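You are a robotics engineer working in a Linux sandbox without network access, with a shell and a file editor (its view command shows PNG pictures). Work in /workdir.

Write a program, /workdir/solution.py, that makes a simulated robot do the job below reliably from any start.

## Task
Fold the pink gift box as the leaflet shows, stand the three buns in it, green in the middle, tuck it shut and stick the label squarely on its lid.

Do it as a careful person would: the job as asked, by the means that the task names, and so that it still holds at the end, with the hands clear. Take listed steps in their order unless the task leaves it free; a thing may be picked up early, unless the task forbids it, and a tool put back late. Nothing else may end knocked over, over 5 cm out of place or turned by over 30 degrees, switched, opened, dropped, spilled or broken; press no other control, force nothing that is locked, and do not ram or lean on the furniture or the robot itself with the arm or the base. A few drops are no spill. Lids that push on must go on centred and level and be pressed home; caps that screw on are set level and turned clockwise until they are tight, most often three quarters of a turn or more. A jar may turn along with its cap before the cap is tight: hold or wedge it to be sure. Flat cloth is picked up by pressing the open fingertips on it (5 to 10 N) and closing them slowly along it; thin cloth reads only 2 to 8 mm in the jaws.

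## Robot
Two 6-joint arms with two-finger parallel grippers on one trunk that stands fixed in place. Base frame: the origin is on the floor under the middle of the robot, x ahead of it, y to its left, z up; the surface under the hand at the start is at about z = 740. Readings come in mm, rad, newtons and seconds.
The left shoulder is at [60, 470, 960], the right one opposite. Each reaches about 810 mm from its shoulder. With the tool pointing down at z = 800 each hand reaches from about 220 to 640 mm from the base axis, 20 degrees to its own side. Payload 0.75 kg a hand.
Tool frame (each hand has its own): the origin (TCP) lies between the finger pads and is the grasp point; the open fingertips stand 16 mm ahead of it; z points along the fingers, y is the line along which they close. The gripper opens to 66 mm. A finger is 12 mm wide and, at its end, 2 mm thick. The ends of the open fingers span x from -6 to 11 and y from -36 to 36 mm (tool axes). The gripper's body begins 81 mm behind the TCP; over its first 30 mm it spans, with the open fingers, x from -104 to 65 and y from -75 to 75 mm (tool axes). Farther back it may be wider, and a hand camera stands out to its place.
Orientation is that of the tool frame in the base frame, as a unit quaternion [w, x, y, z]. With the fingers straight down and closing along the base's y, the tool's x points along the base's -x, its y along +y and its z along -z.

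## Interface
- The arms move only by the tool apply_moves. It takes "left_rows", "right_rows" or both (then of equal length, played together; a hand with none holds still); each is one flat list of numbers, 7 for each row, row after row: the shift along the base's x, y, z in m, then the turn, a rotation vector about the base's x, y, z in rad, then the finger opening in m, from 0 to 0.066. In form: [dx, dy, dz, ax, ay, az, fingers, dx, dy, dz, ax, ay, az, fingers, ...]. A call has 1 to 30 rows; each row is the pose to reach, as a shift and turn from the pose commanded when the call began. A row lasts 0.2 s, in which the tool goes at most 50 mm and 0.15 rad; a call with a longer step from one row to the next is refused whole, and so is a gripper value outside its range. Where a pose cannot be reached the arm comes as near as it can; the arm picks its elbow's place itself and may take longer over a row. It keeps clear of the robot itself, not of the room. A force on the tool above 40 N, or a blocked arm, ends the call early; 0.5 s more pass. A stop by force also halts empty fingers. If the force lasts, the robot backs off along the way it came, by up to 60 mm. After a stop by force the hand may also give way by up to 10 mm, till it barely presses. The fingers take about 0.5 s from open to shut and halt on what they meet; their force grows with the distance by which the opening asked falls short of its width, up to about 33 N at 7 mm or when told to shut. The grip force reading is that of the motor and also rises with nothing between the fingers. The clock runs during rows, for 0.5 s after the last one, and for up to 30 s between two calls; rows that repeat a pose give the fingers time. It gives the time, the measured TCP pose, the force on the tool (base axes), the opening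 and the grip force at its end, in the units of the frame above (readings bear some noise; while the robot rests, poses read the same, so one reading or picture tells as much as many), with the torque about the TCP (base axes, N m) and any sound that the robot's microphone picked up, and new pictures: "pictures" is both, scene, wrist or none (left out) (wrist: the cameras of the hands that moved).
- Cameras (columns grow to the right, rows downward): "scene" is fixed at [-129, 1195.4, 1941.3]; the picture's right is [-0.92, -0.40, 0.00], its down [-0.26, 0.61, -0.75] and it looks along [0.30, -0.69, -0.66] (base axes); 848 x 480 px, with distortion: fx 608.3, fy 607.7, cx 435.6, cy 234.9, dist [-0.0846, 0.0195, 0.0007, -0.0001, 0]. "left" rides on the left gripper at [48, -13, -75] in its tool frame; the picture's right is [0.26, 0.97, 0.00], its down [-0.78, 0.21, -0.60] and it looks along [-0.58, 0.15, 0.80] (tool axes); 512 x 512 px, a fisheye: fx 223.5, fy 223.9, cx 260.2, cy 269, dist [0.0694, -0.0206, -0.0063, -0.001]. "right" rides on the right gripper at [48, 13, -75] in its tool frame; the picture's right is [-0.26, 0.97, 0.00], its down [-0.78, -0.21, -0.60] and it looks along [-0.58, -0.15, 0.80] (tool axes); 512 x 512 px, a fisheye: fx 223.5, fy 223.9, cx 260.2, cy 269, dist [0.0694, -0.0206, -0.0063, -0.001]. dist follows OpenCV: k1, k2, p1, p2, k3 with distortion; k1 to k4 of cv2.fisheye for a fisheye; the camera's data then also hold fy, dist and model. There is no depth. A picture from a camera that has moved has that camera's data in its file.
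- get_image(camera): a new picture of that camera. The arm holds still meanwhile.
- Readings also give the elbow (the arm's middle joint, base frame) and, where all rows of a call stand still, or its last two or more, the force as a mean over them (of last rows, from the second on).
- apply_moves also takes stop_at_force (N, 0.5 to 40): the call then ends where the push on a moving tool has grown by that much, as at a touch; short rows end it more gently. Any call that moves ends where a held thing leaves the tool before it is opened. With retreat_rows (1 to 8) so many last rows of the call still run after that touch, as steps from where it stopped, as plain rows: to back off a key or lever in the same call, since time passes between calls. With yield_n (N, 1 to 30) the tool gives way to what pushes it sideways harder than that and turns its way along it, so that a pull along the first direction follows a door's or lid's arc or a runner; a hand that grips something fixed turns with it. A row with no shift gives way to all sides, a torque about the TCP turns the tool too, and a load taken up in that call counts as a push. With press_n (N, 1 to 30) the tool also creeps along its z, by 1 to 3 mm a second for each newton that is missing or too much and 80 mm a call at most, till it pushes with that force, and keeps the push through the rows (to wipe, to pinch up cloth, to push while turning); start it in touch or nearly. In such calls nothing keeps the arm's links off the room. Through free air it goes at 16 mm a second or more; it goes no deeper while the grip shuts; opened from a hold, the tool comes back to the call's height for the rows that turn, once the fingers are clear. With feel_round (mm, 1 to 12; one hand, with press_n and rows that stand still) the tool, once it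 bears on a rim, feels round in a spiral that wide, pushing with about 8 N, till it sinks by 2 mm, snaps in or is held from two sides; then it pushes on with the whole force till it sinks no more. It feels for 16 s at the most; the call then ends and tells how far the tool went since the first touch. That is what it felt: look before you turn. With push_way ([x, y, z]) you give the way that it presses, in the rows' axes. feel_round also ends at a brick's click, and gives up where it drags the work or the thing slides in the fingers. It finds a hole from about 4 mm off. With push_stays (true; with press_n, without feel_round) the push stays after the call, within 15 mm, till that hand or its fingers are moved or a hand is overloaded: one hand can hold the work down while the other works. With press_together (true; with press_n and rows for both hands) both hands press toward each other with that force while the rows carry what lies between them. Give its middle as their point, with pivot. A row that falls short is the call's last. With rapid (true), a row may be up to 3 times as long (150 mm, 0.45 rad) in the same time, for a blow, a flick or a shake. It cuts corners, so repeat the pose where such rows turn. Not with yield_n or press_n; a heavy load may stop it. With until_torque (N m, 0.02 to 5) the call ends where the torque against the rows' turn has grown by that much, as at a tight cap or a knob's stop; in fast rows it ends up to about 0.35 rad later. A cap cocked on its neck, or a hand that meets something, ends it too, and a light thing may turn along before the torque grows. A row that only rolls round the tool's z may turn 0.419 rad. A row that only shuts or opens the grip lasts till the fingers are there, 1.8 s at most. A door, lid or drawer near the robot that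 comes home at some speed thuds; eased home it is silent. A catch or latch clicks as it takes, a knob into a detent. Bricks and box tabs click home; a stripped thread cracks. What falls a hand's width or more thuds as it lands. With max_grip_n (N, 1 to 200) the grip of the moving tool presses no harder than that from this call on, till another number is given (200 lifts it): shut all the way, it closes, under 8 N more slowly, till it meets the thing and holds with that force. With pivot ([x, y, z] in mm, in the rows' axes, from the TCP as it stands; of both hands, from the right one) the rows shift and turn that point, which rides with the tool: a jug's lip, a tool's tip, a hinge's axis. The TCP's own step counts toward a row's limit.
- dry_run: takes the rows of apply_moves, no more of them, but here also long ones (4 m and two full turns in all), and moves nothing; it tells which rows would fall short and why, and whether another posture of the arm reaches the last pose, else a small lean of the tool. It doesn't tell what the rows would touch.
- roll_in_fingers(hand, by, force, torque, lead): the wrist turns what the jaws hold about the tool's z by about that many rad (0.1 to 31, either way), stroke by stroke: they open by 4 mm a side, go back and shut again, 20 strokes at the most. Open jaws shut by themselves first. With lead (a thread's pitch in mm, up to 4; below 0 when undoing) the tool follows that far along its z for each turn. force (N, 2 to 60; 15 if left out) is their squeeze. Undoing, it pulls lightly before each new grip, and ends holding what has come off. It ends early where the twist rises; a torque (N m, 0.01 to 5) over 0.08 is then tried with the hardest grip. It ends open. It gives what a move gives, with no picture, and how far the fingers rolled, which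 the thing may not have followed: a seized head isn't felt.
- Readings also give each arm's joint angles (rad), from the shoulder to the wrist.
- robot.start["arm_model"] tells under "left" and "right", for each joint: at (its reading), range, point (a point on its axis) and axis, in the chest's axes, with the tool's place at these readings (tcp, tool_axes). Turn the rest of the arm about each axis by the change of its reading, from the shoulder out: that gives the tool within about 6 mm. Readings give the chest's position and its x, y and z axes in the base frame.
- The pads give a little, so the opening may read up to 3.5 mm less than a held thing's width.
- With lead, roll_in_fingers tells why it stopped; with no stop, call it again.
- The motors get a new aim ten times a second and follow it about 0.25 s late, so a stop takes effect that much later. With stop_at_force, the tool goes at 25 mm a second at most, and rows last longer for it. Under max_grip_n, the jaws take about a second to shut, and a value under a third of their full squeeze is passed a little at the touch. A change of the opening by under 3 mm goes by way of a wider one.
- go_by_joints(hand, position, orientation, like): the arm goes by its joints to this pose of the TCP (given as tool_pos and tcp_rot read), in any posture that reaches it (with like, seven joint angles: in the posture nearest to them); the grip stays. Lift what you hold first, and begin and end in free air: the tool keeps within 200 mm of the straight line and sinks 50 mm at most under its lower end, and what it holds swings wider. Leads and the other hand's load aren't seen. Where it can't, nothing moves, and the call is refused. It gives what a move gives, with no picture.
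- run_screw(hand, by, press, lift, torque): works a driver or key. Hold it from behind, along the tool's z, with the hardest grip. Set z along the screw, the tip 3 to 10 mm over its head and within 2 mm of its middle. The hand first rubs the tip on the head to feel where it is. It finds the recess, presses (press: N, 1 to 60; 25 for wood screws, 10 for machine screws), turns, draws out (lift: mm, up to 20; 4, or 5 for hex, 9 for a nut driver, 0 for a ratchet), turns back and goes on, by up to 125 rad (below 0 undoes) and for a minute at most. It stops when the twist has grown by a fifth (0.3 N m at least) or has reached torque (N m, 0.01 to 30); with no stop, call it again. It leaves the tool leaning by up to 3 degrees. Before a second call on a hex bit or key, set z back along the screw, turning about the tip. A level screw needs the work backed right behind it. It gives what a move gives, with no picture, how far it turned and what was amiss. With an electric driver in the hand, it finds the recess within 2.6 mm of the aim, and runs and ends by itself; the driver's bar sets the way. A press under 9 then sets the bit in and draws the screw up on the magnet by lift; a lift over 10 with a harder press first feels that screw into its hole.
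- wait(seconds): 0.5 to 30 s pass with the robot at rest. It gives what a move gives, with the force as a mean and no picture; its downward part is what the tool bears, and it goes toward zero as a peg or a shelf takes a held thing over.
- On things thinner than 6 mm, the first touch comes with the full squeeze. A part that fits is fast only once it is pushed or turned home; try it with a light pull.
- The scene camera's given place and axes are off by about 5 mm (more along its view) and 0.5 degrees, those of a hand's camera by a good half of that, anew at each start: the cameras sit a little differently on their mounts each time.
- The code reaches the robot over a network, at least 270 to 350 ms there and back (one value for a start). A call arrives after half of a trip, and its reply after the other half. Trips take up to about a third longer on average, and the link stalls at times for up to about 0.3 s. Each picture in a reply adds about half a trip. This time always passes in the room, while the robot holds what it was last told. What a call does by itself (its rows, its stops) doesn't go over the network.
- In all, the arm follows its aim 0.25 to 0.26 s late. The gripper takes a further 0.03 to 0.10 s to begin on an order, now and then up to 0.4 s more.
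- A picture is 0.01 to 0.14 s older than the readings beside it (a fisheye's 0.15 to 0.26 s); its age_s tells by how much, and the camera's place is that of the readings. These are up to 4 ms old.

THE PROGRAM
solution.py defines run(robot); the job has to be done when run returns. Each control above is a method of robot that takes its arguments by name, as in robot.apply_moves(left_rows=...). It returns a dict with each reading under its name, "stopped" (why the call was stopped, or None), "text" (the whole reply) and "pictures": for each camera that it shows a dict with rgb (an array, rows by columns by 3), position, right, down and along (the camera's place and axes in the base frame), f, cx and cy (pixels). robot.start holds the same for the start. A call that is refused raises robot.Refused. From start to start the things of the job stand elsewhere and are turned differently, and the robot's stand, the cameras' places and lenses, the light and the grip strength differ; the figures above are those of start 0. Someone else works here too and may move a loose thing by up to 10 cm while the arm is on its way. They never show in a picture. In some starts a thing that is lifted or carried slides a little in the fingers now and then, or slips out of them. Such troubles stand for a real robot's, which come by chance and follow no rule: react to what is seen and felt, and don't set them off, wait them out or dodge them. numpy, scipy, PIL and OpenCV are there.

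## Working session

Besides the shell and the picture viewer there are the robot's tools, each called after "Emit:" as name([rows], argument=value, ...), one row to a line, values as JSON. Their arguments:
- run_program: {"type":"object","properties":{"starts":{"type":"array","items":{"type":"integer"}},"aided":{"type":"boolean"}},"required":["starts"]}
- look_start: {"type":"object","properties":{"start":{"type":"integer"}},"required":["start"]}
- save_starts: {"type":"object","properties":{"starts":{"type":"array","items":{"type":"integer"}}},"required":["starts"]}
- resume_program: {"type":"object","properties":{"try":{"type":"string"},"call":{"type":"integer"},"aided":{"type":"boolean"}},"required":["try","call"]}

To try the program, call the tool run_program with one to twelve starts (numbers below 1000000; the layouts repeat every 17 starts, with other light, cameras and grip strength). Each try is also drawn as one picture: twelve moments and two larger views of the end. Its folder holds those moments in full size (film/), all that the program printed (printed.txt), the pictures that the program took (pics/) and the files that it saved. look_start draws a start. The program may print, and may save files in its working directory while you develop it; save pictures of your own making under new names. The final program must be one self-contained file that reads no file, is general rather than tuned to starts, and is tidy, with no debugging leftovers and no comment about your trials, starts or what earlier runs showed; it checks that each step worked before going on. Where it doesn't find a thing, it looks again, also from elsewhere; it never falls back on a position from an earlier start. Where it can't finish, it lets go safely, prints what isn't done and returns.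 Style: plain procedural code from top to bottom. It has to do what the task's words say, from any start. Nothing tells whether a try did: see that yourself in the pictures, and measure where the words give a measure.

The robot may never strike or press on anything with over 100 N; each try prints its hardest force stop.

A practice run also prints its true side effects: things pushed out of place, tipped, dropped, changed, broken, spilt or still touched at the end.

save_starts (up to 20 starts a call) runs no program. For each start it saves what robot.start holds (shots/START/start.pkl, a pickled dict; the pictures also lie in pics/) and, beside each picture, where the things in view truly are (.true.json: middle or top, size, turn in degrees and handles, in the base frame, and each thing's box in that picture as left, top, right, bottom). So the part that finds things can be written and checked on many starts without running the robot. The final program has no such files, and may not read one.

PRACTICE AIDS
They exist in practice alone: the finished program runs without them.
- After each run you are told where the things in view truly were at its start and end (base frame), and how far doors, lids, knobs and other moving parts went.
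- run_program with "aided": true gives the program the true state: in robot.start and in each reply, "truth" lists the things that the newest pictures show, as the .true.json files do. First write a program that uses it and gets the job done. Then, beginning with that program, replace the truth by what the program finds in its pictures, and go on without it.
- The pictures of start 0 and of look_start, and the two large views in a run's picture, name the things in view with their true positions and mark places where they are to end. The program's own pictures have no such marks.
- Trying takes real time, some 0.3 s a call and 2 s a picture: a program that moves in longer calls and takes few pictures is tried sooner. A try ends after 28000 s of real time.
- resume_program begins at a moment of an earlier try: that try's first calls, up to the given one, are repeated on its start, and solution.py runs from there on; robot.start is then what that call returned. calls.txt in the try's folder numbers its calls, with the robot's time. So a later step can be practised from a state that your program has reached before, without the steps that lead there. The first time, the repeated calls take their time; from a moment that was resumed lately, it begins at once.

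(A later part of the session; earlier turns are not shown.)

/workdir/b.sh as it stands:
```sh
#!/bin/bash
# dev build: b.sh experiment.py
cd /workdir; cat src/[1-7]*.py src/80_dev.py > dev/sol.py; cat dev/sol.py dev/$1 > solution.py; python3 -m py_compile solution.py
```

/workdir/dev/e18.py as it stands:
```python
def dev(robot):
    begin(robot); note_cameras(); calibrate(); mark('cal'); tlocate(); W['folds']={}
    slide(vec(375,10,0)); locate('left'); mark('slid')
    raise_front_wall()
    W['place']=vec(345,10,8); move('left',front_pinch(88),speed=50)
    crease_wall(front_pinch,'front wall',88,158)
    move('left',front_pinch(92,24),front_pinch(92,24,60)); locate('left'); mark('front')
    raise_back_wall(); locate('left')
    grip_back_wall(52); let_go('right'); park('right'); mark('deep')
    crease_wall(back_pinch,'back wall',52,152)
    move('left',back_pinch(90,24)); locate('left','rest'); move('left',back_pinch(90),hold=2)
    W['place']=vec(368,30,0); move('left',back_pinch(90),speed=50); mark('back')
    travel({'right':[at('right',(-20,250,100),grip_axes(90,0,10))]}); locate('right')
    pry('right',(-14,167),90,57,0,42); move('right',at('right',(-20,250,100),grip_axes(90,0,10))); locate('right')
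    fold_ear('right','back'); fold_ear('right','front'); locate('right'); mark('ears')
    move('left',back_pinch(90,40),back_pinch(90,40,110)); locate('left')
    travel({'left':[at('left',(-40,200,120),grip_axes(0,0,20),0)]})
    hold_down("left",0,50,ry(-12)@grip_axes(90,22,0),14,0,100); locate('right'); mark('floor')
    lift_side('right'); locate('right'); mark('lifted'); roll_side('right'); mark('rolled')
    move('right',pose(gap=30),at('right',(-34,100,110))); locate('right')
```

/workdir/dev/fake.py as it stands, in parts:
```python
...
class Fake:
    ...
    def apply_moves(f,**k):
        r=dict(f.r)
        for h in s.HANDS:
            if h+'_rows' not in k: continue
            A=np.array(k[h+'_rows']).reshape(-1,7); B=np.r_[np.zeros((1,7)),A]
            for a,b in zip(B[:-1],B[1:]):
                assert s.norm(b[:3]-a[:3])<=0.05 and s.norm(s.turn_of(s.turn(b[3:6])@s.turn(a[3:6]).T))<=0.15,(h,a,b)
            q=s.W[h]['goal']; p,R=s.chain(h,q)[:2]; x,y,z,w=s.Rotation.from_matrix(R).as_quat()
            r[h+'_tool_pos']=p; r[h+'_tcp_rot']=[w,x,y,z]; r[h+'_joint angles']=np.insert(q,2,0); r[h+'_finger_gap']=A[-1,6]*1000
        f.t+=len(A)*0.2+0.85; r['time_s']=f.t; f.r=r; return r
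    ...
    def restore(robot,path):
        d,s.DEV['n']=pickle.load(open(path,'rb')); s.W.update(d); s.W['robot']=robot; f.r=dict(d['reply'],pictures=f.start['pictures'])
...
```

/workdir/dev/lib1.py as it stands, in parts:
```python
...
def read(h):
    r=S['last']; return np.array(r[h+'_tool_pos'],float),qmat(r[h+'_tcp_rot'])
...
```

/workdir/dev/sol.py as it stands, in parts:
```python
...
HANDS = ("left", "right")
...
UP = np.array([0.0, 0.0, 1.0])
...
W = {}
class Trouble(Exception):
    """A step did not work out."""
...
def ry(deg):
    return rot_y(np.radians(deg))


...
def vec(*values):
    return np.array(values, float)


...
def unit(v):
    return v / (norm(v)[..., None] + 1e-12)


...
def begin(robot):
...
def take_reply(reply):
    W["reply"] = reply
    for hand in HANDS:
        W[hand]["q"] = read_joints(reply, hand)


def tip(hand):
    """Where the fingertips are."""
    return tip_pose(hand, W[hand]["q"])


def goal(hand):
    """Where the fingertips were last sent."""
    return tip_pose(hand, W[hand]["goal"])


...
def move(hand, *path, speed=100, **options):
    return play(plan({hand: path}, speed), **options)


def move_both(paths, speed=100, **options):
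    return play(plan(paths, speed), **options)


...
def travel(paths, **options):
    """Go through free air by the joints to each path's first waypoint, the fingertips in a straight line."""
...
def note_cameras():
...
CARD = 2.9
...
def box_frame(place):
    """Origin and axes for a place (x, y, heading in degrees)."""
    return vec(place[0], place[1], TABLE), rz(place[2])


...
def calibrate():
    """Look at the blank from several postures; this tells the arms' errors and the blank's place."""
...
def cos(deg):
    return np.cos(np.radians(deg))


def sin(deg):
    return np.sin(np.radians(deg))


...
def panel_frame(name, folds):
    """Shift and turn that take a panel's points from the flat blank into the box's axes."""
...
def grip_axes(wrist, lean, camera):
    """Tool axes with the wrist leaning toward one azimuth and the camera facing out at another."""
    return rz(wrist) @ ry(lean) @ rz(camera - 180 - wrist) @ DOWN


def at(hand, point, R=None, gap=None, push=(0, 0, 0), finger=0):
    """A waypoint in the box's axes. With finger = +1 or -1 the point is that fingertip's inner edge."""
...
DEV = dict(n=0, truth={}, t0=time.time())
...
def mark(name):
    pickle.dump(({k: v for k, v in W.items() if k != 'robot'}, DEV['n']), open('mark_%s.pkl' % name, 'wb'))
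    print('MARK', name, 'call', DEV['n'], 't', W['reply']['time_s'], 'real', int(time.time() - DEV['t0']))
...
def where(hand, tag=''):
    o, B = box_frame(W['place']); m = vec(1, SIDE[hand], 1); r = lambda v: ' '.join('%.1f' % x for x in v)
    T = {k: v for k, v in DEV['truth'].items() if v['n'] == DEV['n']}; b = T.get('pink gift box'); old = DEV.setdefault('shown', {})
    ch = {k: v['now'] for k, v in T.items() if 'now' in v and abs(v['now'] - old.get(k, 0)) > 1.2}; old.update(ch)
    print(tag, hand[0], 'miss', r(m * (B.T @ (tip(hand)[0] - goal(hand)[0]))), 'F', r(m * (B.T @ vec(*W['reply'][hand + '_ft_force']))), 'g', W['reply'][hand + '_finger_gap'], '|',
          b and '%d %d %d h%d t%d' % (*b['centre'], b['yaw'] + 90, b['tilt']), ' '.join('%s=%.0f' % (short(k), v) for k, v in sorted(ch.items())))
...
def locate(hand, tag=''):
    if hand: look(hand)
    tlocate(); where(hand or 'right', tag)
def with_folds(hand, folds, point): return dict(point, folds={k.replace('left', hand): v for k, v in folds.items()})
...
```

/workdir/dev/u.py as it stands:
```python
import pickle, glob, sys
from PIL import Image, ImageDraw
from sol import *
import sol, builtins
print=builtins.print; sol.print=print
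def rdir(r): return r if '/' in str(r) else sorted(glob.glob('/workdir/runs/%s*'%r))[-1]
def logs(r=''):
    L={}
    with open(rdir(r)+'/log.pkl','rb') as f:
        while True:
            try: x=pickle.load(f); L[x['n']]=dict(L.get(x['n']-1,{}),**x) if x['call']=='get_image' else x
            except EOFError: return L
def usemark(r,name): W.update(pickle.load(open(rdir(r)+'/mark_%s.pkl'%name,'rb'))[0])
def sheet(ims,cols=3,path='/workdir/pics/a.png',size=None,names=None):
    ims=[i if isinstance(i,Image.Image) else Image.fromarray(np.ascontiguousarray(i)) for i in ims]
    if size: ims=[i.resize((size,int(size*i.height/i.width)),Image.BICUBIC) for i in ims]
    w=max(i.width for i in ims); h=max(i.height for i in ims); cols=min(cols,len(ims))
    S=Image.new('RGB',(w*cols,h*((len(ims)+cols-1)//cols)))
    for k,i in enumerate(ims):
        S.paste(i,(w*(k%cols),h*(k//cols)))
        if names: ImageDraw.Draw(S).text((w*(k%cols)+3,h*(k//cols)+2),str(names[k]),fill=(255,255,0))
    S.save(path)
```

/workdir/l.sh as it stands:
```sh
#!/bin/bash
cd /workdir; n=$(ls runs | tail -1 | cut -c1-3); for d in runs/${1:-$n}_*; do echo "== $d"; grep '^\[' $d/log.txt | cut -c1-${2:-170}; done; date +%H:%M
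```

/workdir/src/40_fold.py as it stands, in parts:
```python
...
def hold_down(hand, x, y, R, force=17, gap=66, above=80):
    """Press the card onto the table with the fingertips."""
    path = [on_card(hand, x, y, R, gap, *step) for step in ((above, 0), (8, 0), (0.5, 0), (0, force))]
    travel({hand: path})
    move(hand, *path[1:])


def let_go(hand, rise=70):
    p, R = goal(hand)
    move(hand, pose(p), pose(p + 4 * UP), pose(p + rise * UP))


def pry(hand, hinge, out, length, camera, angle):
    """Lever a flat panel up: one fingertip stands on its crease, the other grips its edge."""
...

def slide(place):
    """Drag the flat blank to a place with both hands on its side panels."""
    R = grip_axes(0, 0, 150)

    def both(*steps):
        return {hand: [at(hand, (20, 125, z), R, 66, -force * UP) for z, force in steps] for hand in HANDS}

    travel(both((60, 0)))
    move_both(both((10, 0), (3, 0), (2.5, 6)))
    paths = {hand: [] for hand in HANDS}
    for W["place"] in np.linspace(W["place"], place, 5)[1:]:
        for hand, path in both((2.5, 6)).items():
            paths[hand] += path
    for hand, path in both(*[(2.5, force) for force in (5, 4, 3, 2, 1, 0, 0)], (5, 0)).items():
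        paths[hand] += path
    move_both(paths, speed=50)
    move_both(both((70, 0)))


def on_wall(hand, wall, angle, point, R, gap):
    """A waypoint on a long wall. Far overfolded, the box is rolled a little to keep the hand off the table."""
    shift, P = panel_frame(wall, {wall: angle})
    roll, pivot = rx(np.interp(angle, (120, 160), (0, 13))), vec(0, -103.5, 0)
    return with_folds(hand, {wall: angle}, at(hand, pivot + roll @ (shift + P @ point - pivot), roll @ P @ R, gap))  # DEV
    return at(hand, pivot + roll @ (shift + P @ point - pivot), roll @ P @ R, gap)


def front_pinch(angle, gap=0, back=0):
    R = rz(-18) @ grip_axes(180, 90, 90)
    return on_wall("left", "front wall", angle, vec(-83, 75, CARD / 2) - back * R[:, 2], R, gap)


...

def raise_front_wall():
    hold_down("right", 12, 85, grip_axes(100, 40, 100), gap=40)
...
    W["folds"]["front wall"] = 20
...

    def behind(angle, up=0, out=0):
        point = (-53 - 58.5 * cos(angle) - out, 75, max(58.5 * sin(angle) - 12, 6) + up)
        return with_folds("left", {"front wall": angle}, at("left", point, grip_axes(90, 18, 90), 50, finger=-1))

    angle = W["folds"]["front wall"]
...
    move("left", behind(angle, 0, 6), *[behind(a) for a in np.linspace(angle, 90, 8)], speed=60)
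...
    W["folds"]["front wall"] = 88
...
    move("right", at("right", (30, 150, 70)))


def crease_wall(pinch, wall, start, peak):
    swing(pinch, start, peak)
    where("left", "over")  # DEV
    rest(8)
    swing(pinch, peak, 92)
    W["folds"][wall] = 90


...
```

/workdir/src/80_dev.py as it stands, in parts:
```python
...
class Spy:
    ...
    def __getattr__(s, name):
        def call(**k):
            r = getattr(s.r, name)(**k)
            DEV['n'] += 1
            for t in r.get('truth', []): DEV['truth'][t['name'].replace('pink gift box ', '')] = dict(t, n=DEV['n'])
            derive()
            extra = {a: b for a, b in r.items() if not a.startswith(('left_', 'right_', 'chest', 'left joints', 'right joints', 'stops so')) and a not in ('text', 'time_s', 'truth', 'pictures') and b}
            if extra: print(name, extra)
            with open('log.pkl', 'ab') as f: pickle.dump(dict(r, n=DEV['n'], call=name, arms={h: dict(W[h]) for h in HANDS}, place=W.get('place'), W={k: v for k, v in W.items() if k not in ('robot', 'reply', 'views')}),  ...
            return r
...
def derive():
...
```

Emit:
run_program(starts=[9,3,2], aided=true)

```text
start 9: the program ran to its end; ended at 106 s after 36 calls; force stops 0; side effects: gift box right side is still touched; gift box right roll is still touched; picture: runs/025_start9/film.png
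truly, at the start (base frame, mm): pink gift box middle [351.0, 5.0, 741.0], turned -90.0 degrees; purple cased bun middle [291.0, 362.0, 759.0], turned -103.0 degrees; green cased bun middle [383.0, 335.0, 759.0], turned -61.0 degrees; purple cased bun middle [547.0, 235.0, 759.0], turned 18.0 degrees; order label middle [438.0, -392.0, 815.0], turned -74.0 degrees; pink gift box right outer wall middle [351.0, -127.0, 741.0], turned to -0.0 degrees (shut 90.0, open 0.0); pink gift box right front ear middle [272.0, -117.0, 741.0], turned to -0.0 degrees (shut 90.0, open 0.0); pink gift box right wall top middle [351.0, -160.0, 741.0], turned to -0.0 degrees (shut 90.0, open 0.0); pink gift box right back ear middle [430.0, -117.0, 741.0], turned to 0.0 degrees (shut 90.0, open 0.0); pink gift box front wall middle [271.0, 5.0, 741.0], turned to 0.0 degrees (shut 90.0, open 0.0); pink gift box right inner wall middle [351.0, -191.0, 741.0], turned to -0.0 degrees (shut 90.0, open 0.0); pink gift box back wall middle [432.0, 5.0, 741.0], turned to -0.0 degrees (shut 90.0, open 0.0); pink gift box right lid wing middle [511.0, -108.0, 741.0], turned to 0.0 degrees (shut 90.0, open 0.0); pink gift box lid middle [510.0, 5.0, 741.0], turned to -0.0 degrees (shut 90.0, open 0.0); pink gift box left inner wall middle [351.0, 202.0, 741.0], turned to -0.0 degrees (shut 90.0, open 0.0); pink gift box left outer wall middle [351.0, 138.0, 741.0], turned to -0.0 degrees (shut 90.0, open 0.0)
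truly, at the end (base frame, mm): pink gift box middle [383.0, 6.0, 742.0], turned -95.0 degrees; purple cased bun middle [291.0, 362.0, 759.0], turned -103.0 degrees; green cased bun middle [383.0, 335.0, 759.0], turned -61.0 degrees; purple cased bun middle [547.0, 235.0, 759.0], turned 18.0 degrees; order label middle [438.0, -392.0, 815.0], turned -74.0 degrees; pink gift box right wall top middle [369.0, -158.0, 741.0], turned to 1.0 degrees (shut 90.0, open 0.0); pink gift box right outer wall middle [372.0, -126.0, 741.0], turned to -0.1 degrees (shut 90.0, open 0.0); pink gift box right inner wall middle [366.0, -190.0, 742.0], turned to -0.0 degrees (shut 90.0, open 0.0); pink gift box right front ear middle [295.0, -109.0, 750.0], turned to 0.0 degrees (shut 90.0, open 0.0); pink gift box right back ear middle [451.0, -123.0, 742.0], turned to 0.1 degrees (shut 90.0, open 0.0); pink gift box left front ear middle [316.0, 134.0, 750.0], turned to 0.0 degrees (shut 90.0, open 0.0); pink gift box front wall middle [304.0, 13.0, 751.0], turned to 18.6 degrees (shut 90.0, open 0.0); pink gift box left outer wall middle [394.0, 138.0, 742.0], turned to 0.1 degrees (shut 90.0, open 0.0); pink gift box left wall top middle [397.0, 170.0, 742.0], turned to -0.0 degrees (shut 90.0, open 0.0); pink gift box right lid wing middle [532.0, -120.0, 742.0], turned to 0.0 degrees (shut 90.0, open 0.0); pink gift box back wall middle [463.0, -1.0, 742.0], turned to -0.0 degrees (shut 90.0, open 0.0)
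truly, parts that move: pink gift box right outer wall turns from 90 (shut) to 0 (open) degrees: -0 at the start, -0.1 to 0.1 on the way, -0.1 at the end; pink gift box right front ear turns from 90 (shut) to 0 (open) degrees: -0 at the start, -0 to -0 on the way, 0 at the end; pink gift box right wall top turns from 90 (shut) to 0 (open) degrees: -0 at the start, -0 to 1 on the way, 1 at the end; pink gift box right back ear turns from 90 (shut) to 0 (open) degrees: 0 at the start, 0 to 0.1 on the way, 0.1 at the end; pink gift box front wall turns from 90 (shut) to 0 (open) degrees: 0 at the start, 0 to 44.7 on the way, 18.6 at the end; pink gift box right inner wall turns from 90 (shut) to 0 (open) degrees: -0 at the start, -0 to -0 on the way, -0 at the end; pink gift box back wall turns from 90 (shut) to 0 (open) degrees: -0 at the start, -0 to 0.1 on the way, -0 at the end; pink gift box right lid wing turns from 90 (shut) to 0 (open) degrees: 0 at the start, 0 to 0 on the way, 0 at the end
posture_for:297 < travel:304 < pry:702 < raise_back_wall:807 < dev:980 < run:926 Trouble('the left hand cannot work at [459. 134. 782.]')

start 3: the program ran to its end; ended at 109 s after 36 calls; force stops 0; side effects: gift box right side is still touched; picture: runs/025_start3/film.png
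truly, at the start (base frame, mm): pink gift box middle [334.0, 21.0, 741.0], turned -113.0 degrees; purple cased bun middle [291.0, 332.0, 759.0], turned -121.0 degrees; green cased bun middle [414.0, 332.0, 759.0], turned -20.0 degrees; purple cased bun middle [573.0, 296.0, 759.0], turned 41.0 degrees; order label middle [417.0, -360.0, 815.0], turned -84.0 degrees; pink gift box back wall middle [408.0, -11.0, 741.0], turned to -0.0 degrees (shut 90.0, open 0.0); pink gift box right back ear middle [359.0, -123.0, 741.0], turned to 0.0 degrees (shut 90.0, open 0.0); pink gift box right outer wall middle [282.0, -101.0, 741.0], turned to -0.0 degrees (shut 90.0, open 0.0); pink gift box right wall top middle [270.0, -131.0, 741.0], turned to -0.0 degrees (shut 90.0, open 0.0); pink gift box front wall middle [260.0, 52.0, 741.0], turned to 0.0 degrees (shut 90.0, open 0.0); pink gift box lid middle [481.0, -41.0, 741.0], turned to -0.0 degrees (shut 90.0, open 0.0); pink gift box right front ear middle [214.0, -61.0, 741.0], turned to -0.0 degrees (shut 90.0, open 0.0); pink gift box left inner wall middle [411.0, 202.0, 741.0], turned to -0.0 degrees (shut 90.0, open 0.0); pink gift box right lid wing middle [437.0, -146.0, 741.0], turned to 0.0 degrees (shut 90.0, open 0.0); pink gift box left front ear middle [309.0, 165.0, 741.0], turned to -0.0 degrees (shut 90.0, open 0.0); pink gift box right inner wall middle [257.0, -160.0, 741.0], turned to -0.0 degrees (shut 90.0, open 0.0)
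truly, at the end (base frame, mm): pink gift box middle [380.0, 12.0, 742.0], turned -103.0 degrees; purple cased bun middle [291.0, 332.0, 759.0], turned -121.0 degrees; green cased bun middle [414.0, 332.0, 759.0], turned -20.0 degrees; purple cased bun middle [573.0, 296.0, 759.0], turned 41.0 degrees; order label middle [417.0, -360.0, 815.0], turned -84.0 degrees; pink gift box right wall top middle [343.0, -149.0, 741.0], turned to 1.7 degrees (shut 90.0, open 0.0); pink gift box right outer wall middle [350.0, -117.0, 741.0], turned to -0.2 degrees (shut 90.0, open 0.0); pink gift box right inner wall middle [335.0, -179.0, 742.0], turned to -0.0 degrees (shut 90.0, open 0.0); pink gift box right front ear middle [277.0, -90.0, 750.0], turned to 0.0 degrees (shut 90.0, open 0.0); pink gift box right back ear middle [429.0, -125.0, 742.0], turned to 0.2 degrees (shut 90.0, open 0.0); pink gift box front wall middle [303.0, 30.0, 751.0], turned to 18.9 degrees (shut 90.0, open 0.0); pink gift box left front ear middle [332.0, 149.0, 750.0], turned to 0.0 degrees (shut 90.0, open 0.0); pink gift box left outer wall middle [409.0, 141.0, 742.0], turned to 0.2 degrees (shut 90.0, open 0.0); pink gift box right lid wing middle [510.0, -134.0, 742.0], turned to 0.0 degrees (shut 90.0, open 0.0); pink gift box back wall middle [458.0, -6.0, 742.0], turned to 0.0 degrees (shut 90.0, open 0.0); pink gift box left wall top middle [417.0, 173.0, 742.0], turned to -0.0 degrees (shut 90.0, open 0.0)
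truly, parts that move: pink gift box back wall turns from 90 (shut) to 0 (open) degrees: -0 at the start, -0 to -0 on the way, 0 at the end; pink gift box right back ear turns from 90 (shut) to 0 (open) degrees: 0 at the start, 0 to 0.2 on the way, 0.2 at the end; pink gift box right outer wall turns from 90 (shut) to 0 (open) degrees: -0 at the start, -0.2 to 0.2 on the way, -0.2 at the end; pink gift box right wall top turns from 90 (shut) to 0 (open) degrees: -0 at the start, -0 to 1.7 on the way, 1.7 at the end; pink gift box front wall turns from 90 (shut) to 0 (open) degrees: 0 at the start, 0 to 45.4 on the way, 18.9 at the end; pink gift box lid turns from 90 (shut) to 0 (open) degrees: -0 at the start, -0 to -0 on the way, -0 at the end; pink gift box right front ear turns from 90 (shut) to 0 (open) degrees: -0 at the start, -0 to -0 on the way, 0 at the end; pink gift box left inner wall turns from 90 (shut) to 0 (open) degrees: -0 at the start, -0 to -0 on the way, -0 at the end
posture_for:297 < travel:304 < pry:702 < raise_back_wall:807 < dev:980 < run:926 Trouble('the left hand cannot work at [481. 121. 782.]')

start 2: the program ran to its end; ended at 107 s after 36 calls; force stops 0; side effects: gift box right roll is still touched; picture: runs/025_start2/film.png
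truly, at the start (base frame, mm): pink gift box middle [359.0, -28.0, 741.0], turned -58.0 degrees; purple cased bun middle [282.0, 341.0, 759.0], turned -115.0 degrees; green cased bun middle [399.0, 339.0, 759.0], turned -72.0 degrees; purple cased bun middle [620.0, 261.0, 759.0], turned -20.0 degrees; order label middle [520.0, -346.0, 815.0], turned -87.0 degrees; pink gift box left back ear middle [361.0, 118.0, 741.0], turned to 0.0 degrees (shut 90.0, open 0.0); pink gift box left lid wing middle [434.0, 153.0, 741.0], turned to 0.0 degrees (shut 90.0, open 0.0); pink gift box left inner wall middle [254.0, 138.0, 741.0], turned to -0.0 degrees (shut 90.0, open 0.0); pink gift box left wall top middle [271.0, 112.0, 741.0], turned to -0.0 degrees (shut 90.0, open 0.0); pink gift box left outer wall middle [288.0, 84.0, 741.0], turned to -0.0 degrees (shut 90.0, open 0.0); pink gift box front wall middle [291.0, -70.0, 741.0], turned to 0.0 degrees (shut 90.0, open 0.0); pink gift box left front ear middle [227.0, 34.0, 741.0], turned to -0.0 degrees (shut 90.0, open 0.0); pink gift box right front ear middle [357.0, -174.0, 741.0], turned to -0.0 degrees (shut 90.0, open 0.0); pink gift box back wall middle [427.0, 15.0, 741.0], turned to -0.0 degrees (shut 90.0, open 0.0); pink gift box right outer wall middle [429.0, -140.0, 741.0], turned to -0.0 degrees (shut 90.0, open 0.0); pink gift box lid middle [494.0, 57.0, 741.0], turned to -0.0 degrees (shut 90.0, open 0.0)
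truly, at the end (base frame, mm): pink gift box middle [388.0, 0.0, 742.0], turned -85.0 degrees; purple cased bun middle [282.0, 341.0, 759.0], turned -115.0 degrees; green cased bun middle [399.0, 339.0, 759.0], turned -72.0 degrees; purple cased bun middle [620.0, 261.0, 759.0], turned -20.0 degrees; order label middle [520.0, -346.0, 815.0], turned -87.0 degrees; pink gift box right wall top middle [402.0, -164.0, 741.0], turned to 0.8 degrees (shut 90.0, open 0.0); pink gift box right outer wall middle [400.0, -132.0, 741.0], turned to -0.1 degrees (shut 90.0, open 0.0); pink gift box right inner wall middle [405.0, -195.0, 742.0], turned to -0.0 degrees (shut 90.0, open 0.0); pink gift box right front ear middle [321.0, -128.0, 750.0], turned to 0.0 degrees (shut 90.0, open 0.0); pink gift box right back ear middle [477.0, -115.0, 742.0], turned to 0.1 degrees (shut 90.0, open 0.0); pink gift box left front ear middle [300.0, 115.0, 750.0], turned to 0.0 degrees (shut 90.0, open 0.0); pink gift box left outer wall middle [377.0, 132.0, 742.0], turned to 0.1 degrees (shut 90.0, open 0.0); pink gift box front wall middle [309.0, -7.0, 750.0], turned to 17.3 degrees (shut 90.0, open 0.0); pink gift box left wall top middle [374.0, 165.0, 742.0], turned to 0.4 degrees (shut 90.0, open 0.0); pink gift box left inner wall middle [371.0, 196.0, 742.0], turned to -0.0 degrees (shut 90.0, open 0.0); pink gift box right lid wing middle [557.0, -99.0, 742.0], turned to 0.0 degrees (shut 90.0, open 0.0)
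truly, parts that move: pink gift box left back ear turns from 90 (shut) to 0 (open) degrees: 0 at the start, 0 to 1 on the way, 1 at the end; pink gift box left lid wing turns from 90 (shut) to 0 (open) degrees: 0 at the start, 0 to 0 on the way, 0 at the end; pink gift box left inner wall turns from 90 (shut) to 0 (open) degrees: -0 at the start, -0 to -0 on the way, -0 at the end; pink gift box left wall top turns from 90 (shut) to 0 (open) degrees: -0 at the start, -0 to 0.4 on the way, 0.4 at the end; pink gift box left outer wall turns from 90 (shut) to 0 (open) degrees: -0 at the start, -0 to 0.3 on the way, 0.1 at the end; pink gift box front wall turns from 90 (shut) to 0 (open) degrees: 0 at the start, 0 to 43.6 on the way, 17.3 at the end; pink gift box left front ear turns from 90 (shut) to 0 (open) degrees: -0 at the start, -0 to -0 on the way, 0 at the end; pink gift box right front ear turns from 90 (shut) to 0 (open) degrees: -0 at the start, -0 to 0.1 on the way, 0 at the end
posture_for:297 < travel:304 < pry:702 < raise_back_wall:807 < dev:980 < run:926 Trouble('the left hand cannot work at [444. 136. 782.]')
```

```bash
cd /workdir && ./l.sh | grep -v calibration | cut -c1-150
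```

```text
== runs/025_start2
[8] MARK cal call 8 t 38.0 real 57
[13]  l miss 0.8 1.7 -0.7 F -0.2 1.1 -2.0 g 66.0 | 379 -2 742 h9 t0 
[13] MARK slid call 13 t 49.5 real 76
[16]  l miss 0.5 1.6 -0.0 F 0.1 -0.3 0.2 g 66.0 | 380 -1 741 h9 t0 
[20] pried l miss 0.8 0.6 -0.1 F -4.9 12.9 23.6 g 55.2 | 380 -1 741 h9 t0 FW=44
[22]  l miss 0.1 0.1 -1.5 F 3.7 -5.7 -2.0 g 66.0 | 380 -1 741 h9 t0 FW=16
[24] raised l miss 0.9 0.5 -0.5 F -2.9 2.8 1.6 g 49.9 | 389 0 741 h5 t0 FW=17
[29] over l miss 0.4 -1.1 0.5 F -4.7 3.8 2.4 g 0.0 | 387 -1 742 h5 t0 
[33]  l miss 0.1 -1.2 0.5 F 1.6 -3.8 -1.7 g 23.9 | 387 -1 742 h5 t0 
[33] MARK front call 33 t 101.7 real 123
[36]  l miss 0.5 -0.2 0.4 F 0.5 -1.0 -0.4 g 23.9 | 388 0 742 h5 t0 
[36] posture_for:297 < travel:304 < pry:702 < raise_back_wall:807 < dev:980 < run:926 Trouble('the left hand cannot work at [444. 136. 782.]')
[36] real 127
== runs/025_start3
[8] MARK cal call 8 t 38.3 real 56
[13]  l miss -1.2 0.9 -1.7 F -0.0 0.2 -2.3 g 66.0 | 366 14 742 h-7 t0 
[13] MARK slid call 13 t 49.7 real 74
[16]  l miss -0.3 -0.7 -0.6 F 1.0 -1.3 -0.6 g 66.0 | 368 15 741 h-8 t0 
[20] pried l miss 3.4 2.2 0.5 F -8.0 8.3 23.6 g 56.8 | 369 14 741 h-8 t0 FW=45
[22]  l miss -0.0 -0.8 -1.6 F 5.6 -3.8 -2.9 g 65.3 | 369 14 741 h-8 t0 FW=18
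[24] raised l miss -0.1 1.0 0.2 F -3.5 2.9 1.2 g 50.5 | 379 11 741 h-13 t0 
[29] over l miss 0.6 -0.1 0.2 F -4.4 4.7 1.9 g 0.0 | 378 11 741 h-13 t0 
[33]  l miss 1.7 -0.9 -1.5 F 3.7 -3.0 -1.9 g 24.1 | 378 11 741 h-13 t0 
[33] MARK front call 33 t 102.9 real 121
[36]  l miss 1.2 -0.5 -1.3 F 0.8 -0.4 -1.1 g 24.1 | 380 12 742 h-13 t0 RWT=2
[36] posture_for:297 < travel:304 < pry:702 < raise_back_wall:807 < dev:980 < run:926 Trouble('the left hand cannot work at [481. 121. 782.]')
[36] real 125
== runs/025_start9
[8] MARK cal call 8 t 38.6 real 55
[13]  l miss 1.1 1.0 -1.4 F 0.6 0.3 -2.5 g 66.0 | 373 6 742 h0 t0 
[13] MARK slid call 13 t 47.9 real 68
[16]  l miss 1.0 0.3 -1.5 F 2.2 -2.1 -1.8 g 66.0 | 374 7 741 h-1 t0 
[20] pried l miss 2.3 2.8 -0.4 F -7.4 9.8 22.5 g 55.5 | 375 7 741 h-1 t0 FW=45
[22]  l miss -0.0 2.8 -0.2 F 4.3 -4.6 -2.1 g 66.0 | 375 7 741 h-1 t0 FW=18
[24] raised l miss -1.4 0.8 -0.4 F -3.1 4.0 1.3 g 50.0 | 383 5 741 h-5 t0 
[29] over l miss -0.7 0.5 0.2 F -4.4 3.8 2.3 g 0.0 | 382 5 742 h-5 t0 
[33]  l miss 0.2 0.0 -0.7 F 2.3 -4.6 -2.2 g 24.0 | 382 5 742 h-5 t0 
[33] MARK front call 33 t 100.5 real 116
[36]  l miss 0.5 1.6 -0.5 F 0.2 0.3 -1.1 g 24.0 | 383 6 742 h-5 t0 
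[36] posture_for:297 < travel:304 < pry:702 < raise_back_wall:807 < dev:980 < run:926 Trouble('the left hand cannot work at [459. 134. 782.]')
[36] real 119
03:41
```

```bash
cd /workdir && python3 - <<'E'
s=open('src/40_fold.py').read()
old=s[s.index('    for hand, path in both(*[(2.5, force)'):s.index('    move_both(both((70, 0)))')]
s=s.replace(old,'''    move_both(paths, speed=50)
    where("left"), where("right")  # DEV
    move_both(both(*[(2.5, force) for force in (5, 4, 3, 2, 1, 0)]))
    where("left"), where("right")  # DEV
''').replace('move_both(both((70, 0)))','move_both(both((5, 0), (70, 0)))')
old=s[s.index('def raise_front_wall'):s.index('def crease_wall')]
s=s.replace(old,'''def raise_front_wall():
    hold_down("right", 12, 50, grip_axes(100, 33, 270), gap=50)
    locate("left")
    pry("left", (-51, 80), 180, 59, 90, 42)
    W["folds"]["front wall"] = 20
    locate("left")

    def behind(angle, up=0, out=0, force=0):
        point = (-52.5 - 58.5 * cos(angle) - out, 62, max(58.5 * sin(angle) - 17, 4) + up)
        R = ry(-8) @ grip_axes(90, 18, 90)
        return with_folds("left", {"front wall": angle}, at("left", point, R, 62, (force, 0, 0), finger=-1))

    angle = W["folds"]["front wall"]
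    travel({"left": [behind(angle, 45, 6), front_pinch(90, 20)]})
    move("left", behind(angle, 0, 6), behind(angle), behind(angle, force=1.2), behind(angle, force=2.2), speed=60)
    where("left", "touch")  # DEV
    move("left", *[behind(a, force=np.interp(a, (35, 70), (2.2, 2.6))) for a in np.linspace(angle, 90, 12)], speed=60)
    where("left", "raised")  # DEV
    move("left", front_pinch(88, 14, 12), front_pinch(88, 14), front_pinch(88), hold=2)
    where("left", "pinched")  # DEV
    W["folds"]["front wall"] = 88
    let_go("right", 15)
    move("right", at("right", (30, 150, 90)))


''').replace('vec(-83, 75, CARD / 2)','vec(-83, 70, CARD / 2)')
open('src/40_fold.py','w').write(s)
s=open('dev/e18.py').read()
s=s.replace("begin(robot); note_cameras(); calibrate(); mark('cal');","restore(robot,'/workdir/runs/025_start2/mark_cal.pkl');")
open('dev/e18.py','w').write(s)
E
./b.sh e18.py && python3 dev/fake.py 2 | head -14
```

```text
  21 pry:18<raise_front_wall:3 13 rows: hands 9 (8 cam/eye)
  22 pry:23<raise_front_wall:3 5 rows: hands 9 (0 cam/eye)
  26 raise_front_wall:16<dev:3 12 rows: r FW 2 (11 f-); r RFE 2 (11 f-)
  31 swing:1<crease_wall:1 15 rows: l lim 9 (14)
  37 hold_down:4<raise_back_wall:1 10 rows: r feeder 4 (4 eye)
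  42 pry:18<raise_back_wall:3 16 rows: l lim 11 (15)
  43 pry:23<raise_back_wall:3 5 rows: l lim 12 (0)
  48 raise_back_wall:11<dev:7 27 rows: l lim 11 (26); r RLW 2 (26 cam)
  54 let_go:2<dev:8 10 rows: r feeder 4 (5 eye)
  56 swing:1<crease_wall:1 21 rows: l plate 10 (20 cam)
  62 dev:11 4 rows: l LLW -2 (0 rail)
  70 dev:13 7 rows: r RLW 2 (0 eye)
  73 fold_ear:13<dev:14 17 rows: r RLW -1 (16 f-)
  75 fold_ear:16<dev:14 10 rows: r RLW -0 (0 f-)
```

```bash
cd /workdir && python3 - <<'E'
s=open('src/40_fold.py').read()
s=s.replace('hold_down("right", 12, 50,','hold_down("right", 14, 56,')
s=s.replace('''def crease_wall(pinch, wall, start, peak):
''','''def has_card(hand):
    return 1.0 < W["reply"][hand + "_finger_gap"] < 5


def crease_wall(pinch, wall, start, peak):
    if not has_card("left"):
        raise Trouble("the %s is not between the fingers" % wall)
''')
open('src/40_fold.py','w').write(s)
E
./b.sh e18.py && python3 dev/fake.py 2 | tail -1
```

```text
fake ok 30 calls 46 s [345.  10.   8.]
```

Emit:
resume_program(try="025_start2", call=8, aided=true)

```text
start 2: the program ran to its end; ended at 88 s after 22 calls; force stops 0; side effects: gift box front is still touched; picture: runs/026_start2/film.png
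truly, at the start (base frame, mm): pink gift box middle [359.0, -28.0, 741.0], turned -58.0 degrees; purple cased bun middle [282.0, 341.0, 759.0], turned -115.0 degrees; green cased bun middle [399.0, 339.0, 759.0], turned -72.0 degrees; purple cased bun middle [620.0, 261.0, 759.0], turned -20.0 degrees; order label middle [520.0, -346.0, 815.0], turned -87.0 degrees; pink gift box left back ear middle [361.0, 118.0, 741.0], turned to 0.0 degrees (shut 90.0, open 0.0); pink gift box left lid wing middle [434.0, 153.0, 741.0], turned to 0.0 degrees (shut 90.0, open 0.0); pink gift box left inner wall middle [254.0, 138.0, 741.0], turned to -0.0 degrees (shut 90.0, open 0.0); pink gift box left wall top middle [271.0, 112.0, 741.0], turned to -0.0 degrees (shut 90.0, open 0.0); pink gift box left outer wall middle [288.0, 84.0, 741.0], turned to -0.0 degrees (shut 90.0, open 0.0); pink gift box front wall middle [291.0, -70.0, 741.0], turned to 0.0 degrees (shut 90.0, open 0.0); pink gift box left front ear middle [227.0, 34.0, 741.0], turned to -0.0 degrees (shut 90.0, open 0.0); pink gift box right front ear middle [357.0, -174.0, 741.0], turned to -0.0 degrees (shut 90.0, open 0.0); pink gift box back wall middle [427.0, 15.0, 741.0], turned to -0.0 degrees (shut 90.0, open 0.0); pink gift box right outer wall middle [429.0, -140.0, 741.0], turned to -0.0 degrees (shut 90.0, open 0.0); pink gift box lid middle [494.0, 57.0, 741.0], turned to -0.0 degrees (shut 90.0, open 0.0)
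truly, at the end (base frame, mm): pink gift box middle [377.0, 20.0, 741.0], turned -80.0 degrees; purple cased bun middle [282.0, 341.0, 759.0], turned -115.0 degrees; green cased bun middle [399.0, 339.0, 759.0], turned -72.0 degrees; purple cased bun middle [620.0, 261.0, 759.0], turned -20.0 degrees; order label middle [520.0, -346.0, 815.0], turned -87.0 degrees; pink gift box left front ear middle [292.0, 129.0, 766.0], turned to 0.0 degrees (shut 90.0, open 0.0); pink gift box front wall middle [313.0, 8.0, 767.0], turned to 61.4 degrees (shut 90.0, open 0.0); pink gift box right inner wall middle [411.0, -174.0, 742.0], turned to -0.0 degrees (shut 90.0, open 0.0); pink gift box right wall top middle [406.0, -143.0, 742.0], turned to 0.2 degrees (shut 90.0, open 0.0); pink gift box right outer wall middle [400.0, -111.0, 742.0], turned to 0.2 degrees (shut 90.0, open 0.0); pink gift box left outer wall middle [354.0, 150.0, 742.0], turned to 0.2 degrees (shut 90.0, open 0.0); pink gift box right back ear middle [476.0, -87.0, 742.0], turned to 0.2 degrees (shut 90.0, open 0.0); pink gift box right front ear middle [335.0, -112.0, 766.0], turned to 0.0 degrees (shut 90.0, open 0.0); pink gift box left wall top middle [348.0, 182.0, 742.0], turned to 0.3 degrees (shut 90.0, open 0.0); pink gift box left inner wall middle [343.0, 213.0, 742.0], turned to -0.0 degrees (shut 90.0, open 0.0); pink gift box left back ear middle [433.0, 154.0, 742.0], turned to 0.3 degrees (shut 90.0, open 0.0)
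truly, parts that move: pink gift box left back ear turns from 90 (shut) to 0 (open) degrees: 0 at the start, 0 to 0.3 on the way, 0.3 at the end; pink gift box left lid wing turns from 90 (shut) to 0 (open) degrees: 0 at the start, 0 to 0 on the way, 0 at the end; pink gift box left inner wall turns from 90 (shut) to 0 (open) degrees: -0 at the start, -0 to -0 on the way, -0 at the end; pink gift box left wall top turns from 90 (shut) to 0 (open) degrees: -0 at the start, -0 to 0.4 on the way, 0.3 at the end; pink gift box left outer wall turns from 90 (shut) to 0 (open) degrees: -0 at the start, -0 to 0.2 on the way, 0.2 at the end; pink gift box front wall turns from 90 (shut) to 0 (open) degrees: 0 at the start, 0 to 66.1 on the way, 61.4 at the end; pink gift box left front ear turns from 90 (shut) to 0 (open) degrees: -0 at the start, -0 to -0 on the way, 0 at the end; pink gift box right front ear turns from 90 (shut) to 0 (open) degrees: -0 at the start, -0 to -0 on the way, 0 at the end
crease_wall:801 < dev:989 < run:937 Trouble('the front wall is not between the fingers')
```

```bash
cd /workdir && ./l.sh | cut -c1-190
```

```text
== runs/026_start2
[11]  l miss -9.6 -8.6 0.4 F -7.9 2.4 13.9 g 66.0 | 375 -5 741 h10 t0 
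[11]  r miss 10.2 9.8 -0.0 F 6.1 -1.1 3.9 g 65.3 | 375 -5 741 h10 t0 
[12]  l miss -1.2 -4.4 0.7 F -0.9 -0.7 3.0 g 66.0 | 378 -3 741 h10 t0 
[12]  r miss -1.0 1.2 0.4 F -0.4 -0.5 -0.3 g 66.0 | 378 -3 741 h10 t0 
[14]  l miss 1.2 -0.4 -1.4 F 0.3 0.2 -3.1 g 66.0 | 379 -3 742 h10 t0 
[14] MARK slid call 14 t 49.9 real 30
[17]  l miss 0.9 0.1 -0.1 F 0.4 -1.1 0.1 g 66.0 | 379 -3 741 h10 t0 
[21] pried l miss 2.8 0.8 -1.3 F -3.0 5.6 18.9 g 50.6 | 379 -3 741 h9 t0 FW=15
[23]  l miss 1.4 -0.3 -1.3 F 2.7 -4.0 -1.5 g 65.8 | 379 -3 741 h9 t0 
[25] touch l miss 4.8 1.7 -0.3 F -3.7 3.8 2.5 g 62.3 | 379 -3 741 h9 t0 
[26] raised l miss -0.0 0.2 -0.9 F -6.5 5.6 1.5 g 62.8 | 393 -6 741 h2 t0 FW=66
[27] pinched l miss -3.5 -1.5 2.1 F -3.3 9.5 12.2 g 12.9 | 395 -6 741 h0 t0 FW=50
[30] crease_wall:801 < dev:989 < run:937 Trouble('the front wall is not between the fingers')
[30] real 64
03:43
```

```bash
cd /workdir/dev && cat > f.py <<'E'
from u import *
def dump(run,ns=None,hands=HANDS):
    L=logs(run)
    for n,x in L.items():
        if ns and n not in ns: continue
        W.update(x['W']); W.update(x['arms']); o,B=box_frame(x['place']); s='%d %s '%(n,x['call'][:5])
        for h in hands:
            r=lambda v:' '.join('%.1f'%a for a in v)
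            s+=' | %s at %s miss %s F %s g %.1f'%(h[0],' '.join('%.0f'%a for a in (tip(h)[0]-o)@B),r((tip(h)[0]-goal(h)[0])@B),r(vec(*x[h+'_ft_force'])@B),x[h+'_finger_gap'])
        print(s)
if __name__=='__main__': dump(sys.argv[1],range(int(sys.argv[2]),int(sys.argv[3])+1),sys.argv[4:] or HANDS)
E
python3 f.py 026 16 29; python3 f.py 025_start9 15 25 right; python3 f.py 016 16 26 right
```

```text
16 apply  | l at 42 133 70 miss 0.9 0.3 -0.2 F 0.4 -1.1 0.1 g 66.0 | r at 15 -56 88 miss 0.7 -0.1 80.4 F -3.5 -3.9 23.7 g 49.9
17 get_i  | l at 42 133 70 miss 0.9 0.1 -0.1 F 0.4 -1.1 0.1 g 66.0 | r at 13 -57 7 miss -0.9 -1.2 -0.6 F -3.5 -3.9 23.7 g 49.9
18 apply  | l at 42 133 70 miss 128.6 52.6 27.3 F -0.7 -0.8 0.6 g 59.1 | r at 13 -57 7 miss -0.9 -1.2 -0.6 F 1.5 0.1 20.4 g 49.7
19 apply  | l at -86 80 42 miss 0.5 0.4 31.5 F 0.7 -1.6 1.3 g 59.1 | r at 13 -57 7 miss -0.9 -1.4 -0.7 F -0.6 -0.3 19.7 g 49.7
20 apply  | l at -86 81 11 miss -5.0 0.6 10.3 F -7.1 5.7 19.6 g 59.8 | r at 13 -57 7 miss -0.9 -1.4 -0.7 F 1.6 0.5 18.7 g 49.5
21 apply  | l at -78 82 2 miss -5.1 1.8 -20.3 F -3.0 5.6 18.9 g 50.6 | r at 13 -57 7 miss -0.6 -1.5 -0.8 F -0.4 -1.7 20.3 g 49.9
22 apply  | l at -70 81 21 miss 7.2 0.8 -44.1 F 2.7 -4.0 -1.5 g 65.8 | r at 14 -58 7 miss -0.4 -1.6 -0.7 F -0.5 -1.2 20.7 g 49.9
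23 get_i  | l at -76 80 64 miss 1.4 -0.3 -1.3 F 2.7 -4.0 -1.5 g 65.8 | r at 14 -58 7 miss -0.6 -1.7 -0.8 F -0.5 -1.2 20.7 g 49.9
24 apply  | l at -77 79 64 miss 7.4 16.9 10.2 F 1.8 -4.0 -2.3 g 61.9 | r at 14 -57 7 miss -0.5 -1.7 -0.8 F 0.9 0.1 19.9 g 49.7
25 apply  | l at -83 62 53 miss -4.5 -0.1 44.6 F -3.7 3.8 2.5 g 62.3 | r at 14 -57 7 miss -0.6 -1.6 -0.8 F 1.1 -1.0 20.3 g 49.7
26 apply  | l at -74 64 8 miss -51.7 1.7 -37.8 F -6.5 5.6 1.5 g 62.8 | r at 14 -57 7 miss -0.6 -1.6 -0.7 F 2.7 0.8 17.4 g 49.0
27 apply  | l at -22 62 45 miss 30.8 -7.8 12.0 F -3.3 9.5 12.2 g 12.9 | r at 18 -60 7 miss 3.6 -4.5 -0.5 F 3.5 -1.2 18.6 g 49.0
28 apply  | l at -56 69 35 miss -3.5 -1.5 2.1 F -0.3 3.0 5.2 g 11.0 | r at 19 -61 7 miss 4.3 -5.1 -15.7 F 3.1 2.3 -3.4 g 49.9
29 apply  | l at -53 67 38 miss -0.4 -2.9 5.3 F -0.0 2.8 5.0 g 10.8 | r at 18 -58 21 miss -12.3 91.7 -69.0 F 3.0 1.8 -2.6 g 49.9
15 apply  | r at 12 -85 86 miss 0.1 0.1 79.9 F -4.3 -5.7 29.3 g 40.1
16 get_i  | r at 11 -84 6 miss -0.6 1.3 0.3 F -4.3 -5.7 29.3 g 40.1
17 apply  | r at 11 -85 6 miss -0.6 1.3 0.3 F -0.5 0.4 21.5 g 40.1
18 apply  | r at 11 -85 6 miss -0.5 1.2 0.3 F 0.6 0.8 21.7 g 40.1
19 apply  | r at 11 -85 6 miss -0.5 1.2 0.3 F 1.7 2.2 18.9 g 40.1
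20 apply  | r at 12 -85 6 miss -0.1 1.0 0.3 F -0.3 0.3 21.0 g 40.1
21 apply  | r at 12 -85 6 miss -0.0 0.9 0.2 F -1.5 -1.1 22.6 g 40.1
22 get_i  | r at 11 -85 6 miss -0.4 0.9 0.4 F -1.5 -1.1 22.6 g 40.1
23 apply  | r at 11 -85 6 miss -0.4 0.9 0.4 F -1.9 -0.7 21.4 g 40.1
24 apply  | r at 11 -85 6 miss -0.4 0.8 0.5 F 0.8 1.4 18.4 g 39.9
25 apply  | r at 13 -86 6 miss 1.4 -0.3 0.4 F -0.1 0.5 19.9 g 39.9
16 apply  | r at 21 -129 70 miss -0.0 -2.7 -0.0 F 0.6 -1.4 -0.9 g 66.0
17 get_i  | r at 22 -128 70 miss 0.2 -2.6 0.2 F 0.6 -1.4 -0.9 g 66.0
18 apply  | r at 17 -126 70 miss 103.9 -45.7 27.7 F 1.9 4.5 -1.0 g 59.0
19 apply  | r at -86 -78 43 miss 0.9 1.9 32.3 F 2.1 1.1 1.3 g 59.0
20 apply  | r at -87 -81 11 miss -6.0 -0.6 10.1 F -7.6 -4.7 20.3 g 59.5
21 apply  | r at -78 -83 1 miss -4.9 -2.8 -21.5 F -6.7 -10.8 21.9 g 56.6
22 apply  | r at -70 -83 22 miss 7.6 -2.7 -43.1 F 4.8 4.2 -1.8 g 65.6
23 get_i  | r at -78 -81 65 miss -1.1 -0.8 0.3 F 4.8 4.2 -1.8 g 65.6
24 apply  | r at -80 -80 65 miss 9.3 -5.1 13.5 F 2.2 3.0 -1.1 g 49.6
25 apply  | r at -90 -75 52 miss -62.3 0.3 5.8 F -7.9 -3.3 1.4 g 50.4
26 apply  | r at -42 -70 46 miss 10.5 5.1 16.1 F -0.6 0.9 2.6 g 3.2
```

```bash
cd /workdir && python3 - <<'E'
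s=open('src/40_fold.py').read()
old=s[s.index('def slide('):s.index('def on_wall')]
s=s.replace(old,'''def slide(place):
    """Drag the flat blank to a place with both hands on its side panels."""
    def both(*steps):
        return {hand: [at(hand, (20, 125, z), grip_axes(0, 0, 150), 66, -force * UP) for z, force in steps]
                for hand in HANDS}

    travel(both((60, 0)))
    move_both(both((10, 0), (3, 0), (2.5, 6)))
    paths = both((2.5, 6))
    for W["place"] in np.linspace(W["place"], place, 5)[1:]:
        for hand, (point,) in both((2.5, 6)).items():
            paths[hand].append(dict(point, push=point["push"] + 2.4 * unit(point["p"] - paths[hand][-1]["p"])))
    for path in paths.values():
        path += [dict(path[-1], push=path[-1]["push"] * part) for part in (1, 1, 0.8, 0.6, 0.4, 0.2, 0, 0)]
    move_both(paths, speed=50)
    move_both(both((5, 0), (70, 0)))


''')
old=s[s.index('    def behind(angle, up=0, out=0, force=0)'):s.index('    W["folds"]["front wall"] = 88')]
s=s.replace(old,'''    angle = W["folds"]["front wall"]
    R = ry(-5) @ grip_axes(90, 18, 90)
    overlap = (58.5 * sin(angle) - 4) / -R[2, 2]

    def behind(angle, up=0, out=0, force=0, gap=62):
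        shift, P = panel_frame("front wall", {"front wall": angle})
        point = shift + P @ vec(-110, 72, 0) + overlap * R[:, 2] + vec(-out, 0, up)
        return with_folds("left", {"front wall": angle}, at("left", point, R, gap, (force, 0, 0), finger=-1))

    travel({"left": [behind(angle, 45, 7), front_pinch(90, 20)]})
    move("left", behind(angle, 0, 7), behind(angle), behind(angle, force=1.2), behind(angle, force=2.4), speed=60)
    where("left", "touch")  # DEV
    move("left", *[behind(a, (a - angle) / 35, force=2.4) for a in np.linspace(angle, 88, 12)], speed=60)
    where("left", "raised")  # DEV
    move("left", behind(88, 2, force=2.4, gap=0), hold=2)
    where("left", "shut")  # DEV
    move("left", front_pinch(98, 0, 27 - overlap), front_pinch(98, 12, 27 - overlap), front_pinch(98, 12, 27 - overlap),
         front_pinch(98, 12), front_pinch(98, 12), front_pinch(90), hold=2)
    where("left", "pinched")  # DEV
''')
open('src/40_fold.py','w').write(s)
s=open('src/80_dev.py').read()
s=s.replace("            derive()\n","            derive()\n            if 'left_tool_pos' in r: take_reply(r)\n")
open('src/80_dev.py','w').write(s)
s=open('dev/fake.py').read()
s=s.replace("r[h+'_finger_gap']=A[-1,6]*1000","r[h+'_finger_gap']=max(A[-1,6]*1000,2)")
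open('dev/fake.py','w').write(s)
E
./b.sh e18.py && python3 dev/fake.py 2 | sed -n '1,5p;$p'
```

```text
  20 pry:18<raise_front_wall:3 13 rows: hands 13 (9 cam/eye)
  21 pry:23<raise_front_wall:3 5 rows: hands 14 (1 cam/eye)
  27 raise_front_wall:23<dev:3 9 rows: r FW -4 (2 f-); r RFE -3 (2 f-)
  31 swing:1<crease_wall:3 15 rows: l lim 9 (14)
  37 hold_down:4<raise_back_wall:1 10 rows: r feeder 4 (4 eye)
fake ok 97 calls 238 s [368.  30.   0.]
```

```bash
cd /workdir && sed -i 's/front_pinch(98,/front_pinch(93,/g; s/hold_down("right", 14, 56, grip_axes(100, 33, 270), gap=50)/hold_down("right", 17, 58, grip_axes(100, 33, 270), gap=46)/' src/40_fold.py && ./b.sh e18.py && python3 dev/fake.py 2 | sed -n '1,3p;$p'
```

```text
  20 pry:18<raise_front_wall:3 13 rows: hands 15 (10 cam/eye)
  21 pry:23<raise_front_wall:3 5 rows: hands 15 (2 cam/eye)
  31 swing:1<crease_wall:3 15 rows: l lim 9 (14)
fake ok 97 calls 238 s [368.  30.   0.]
```

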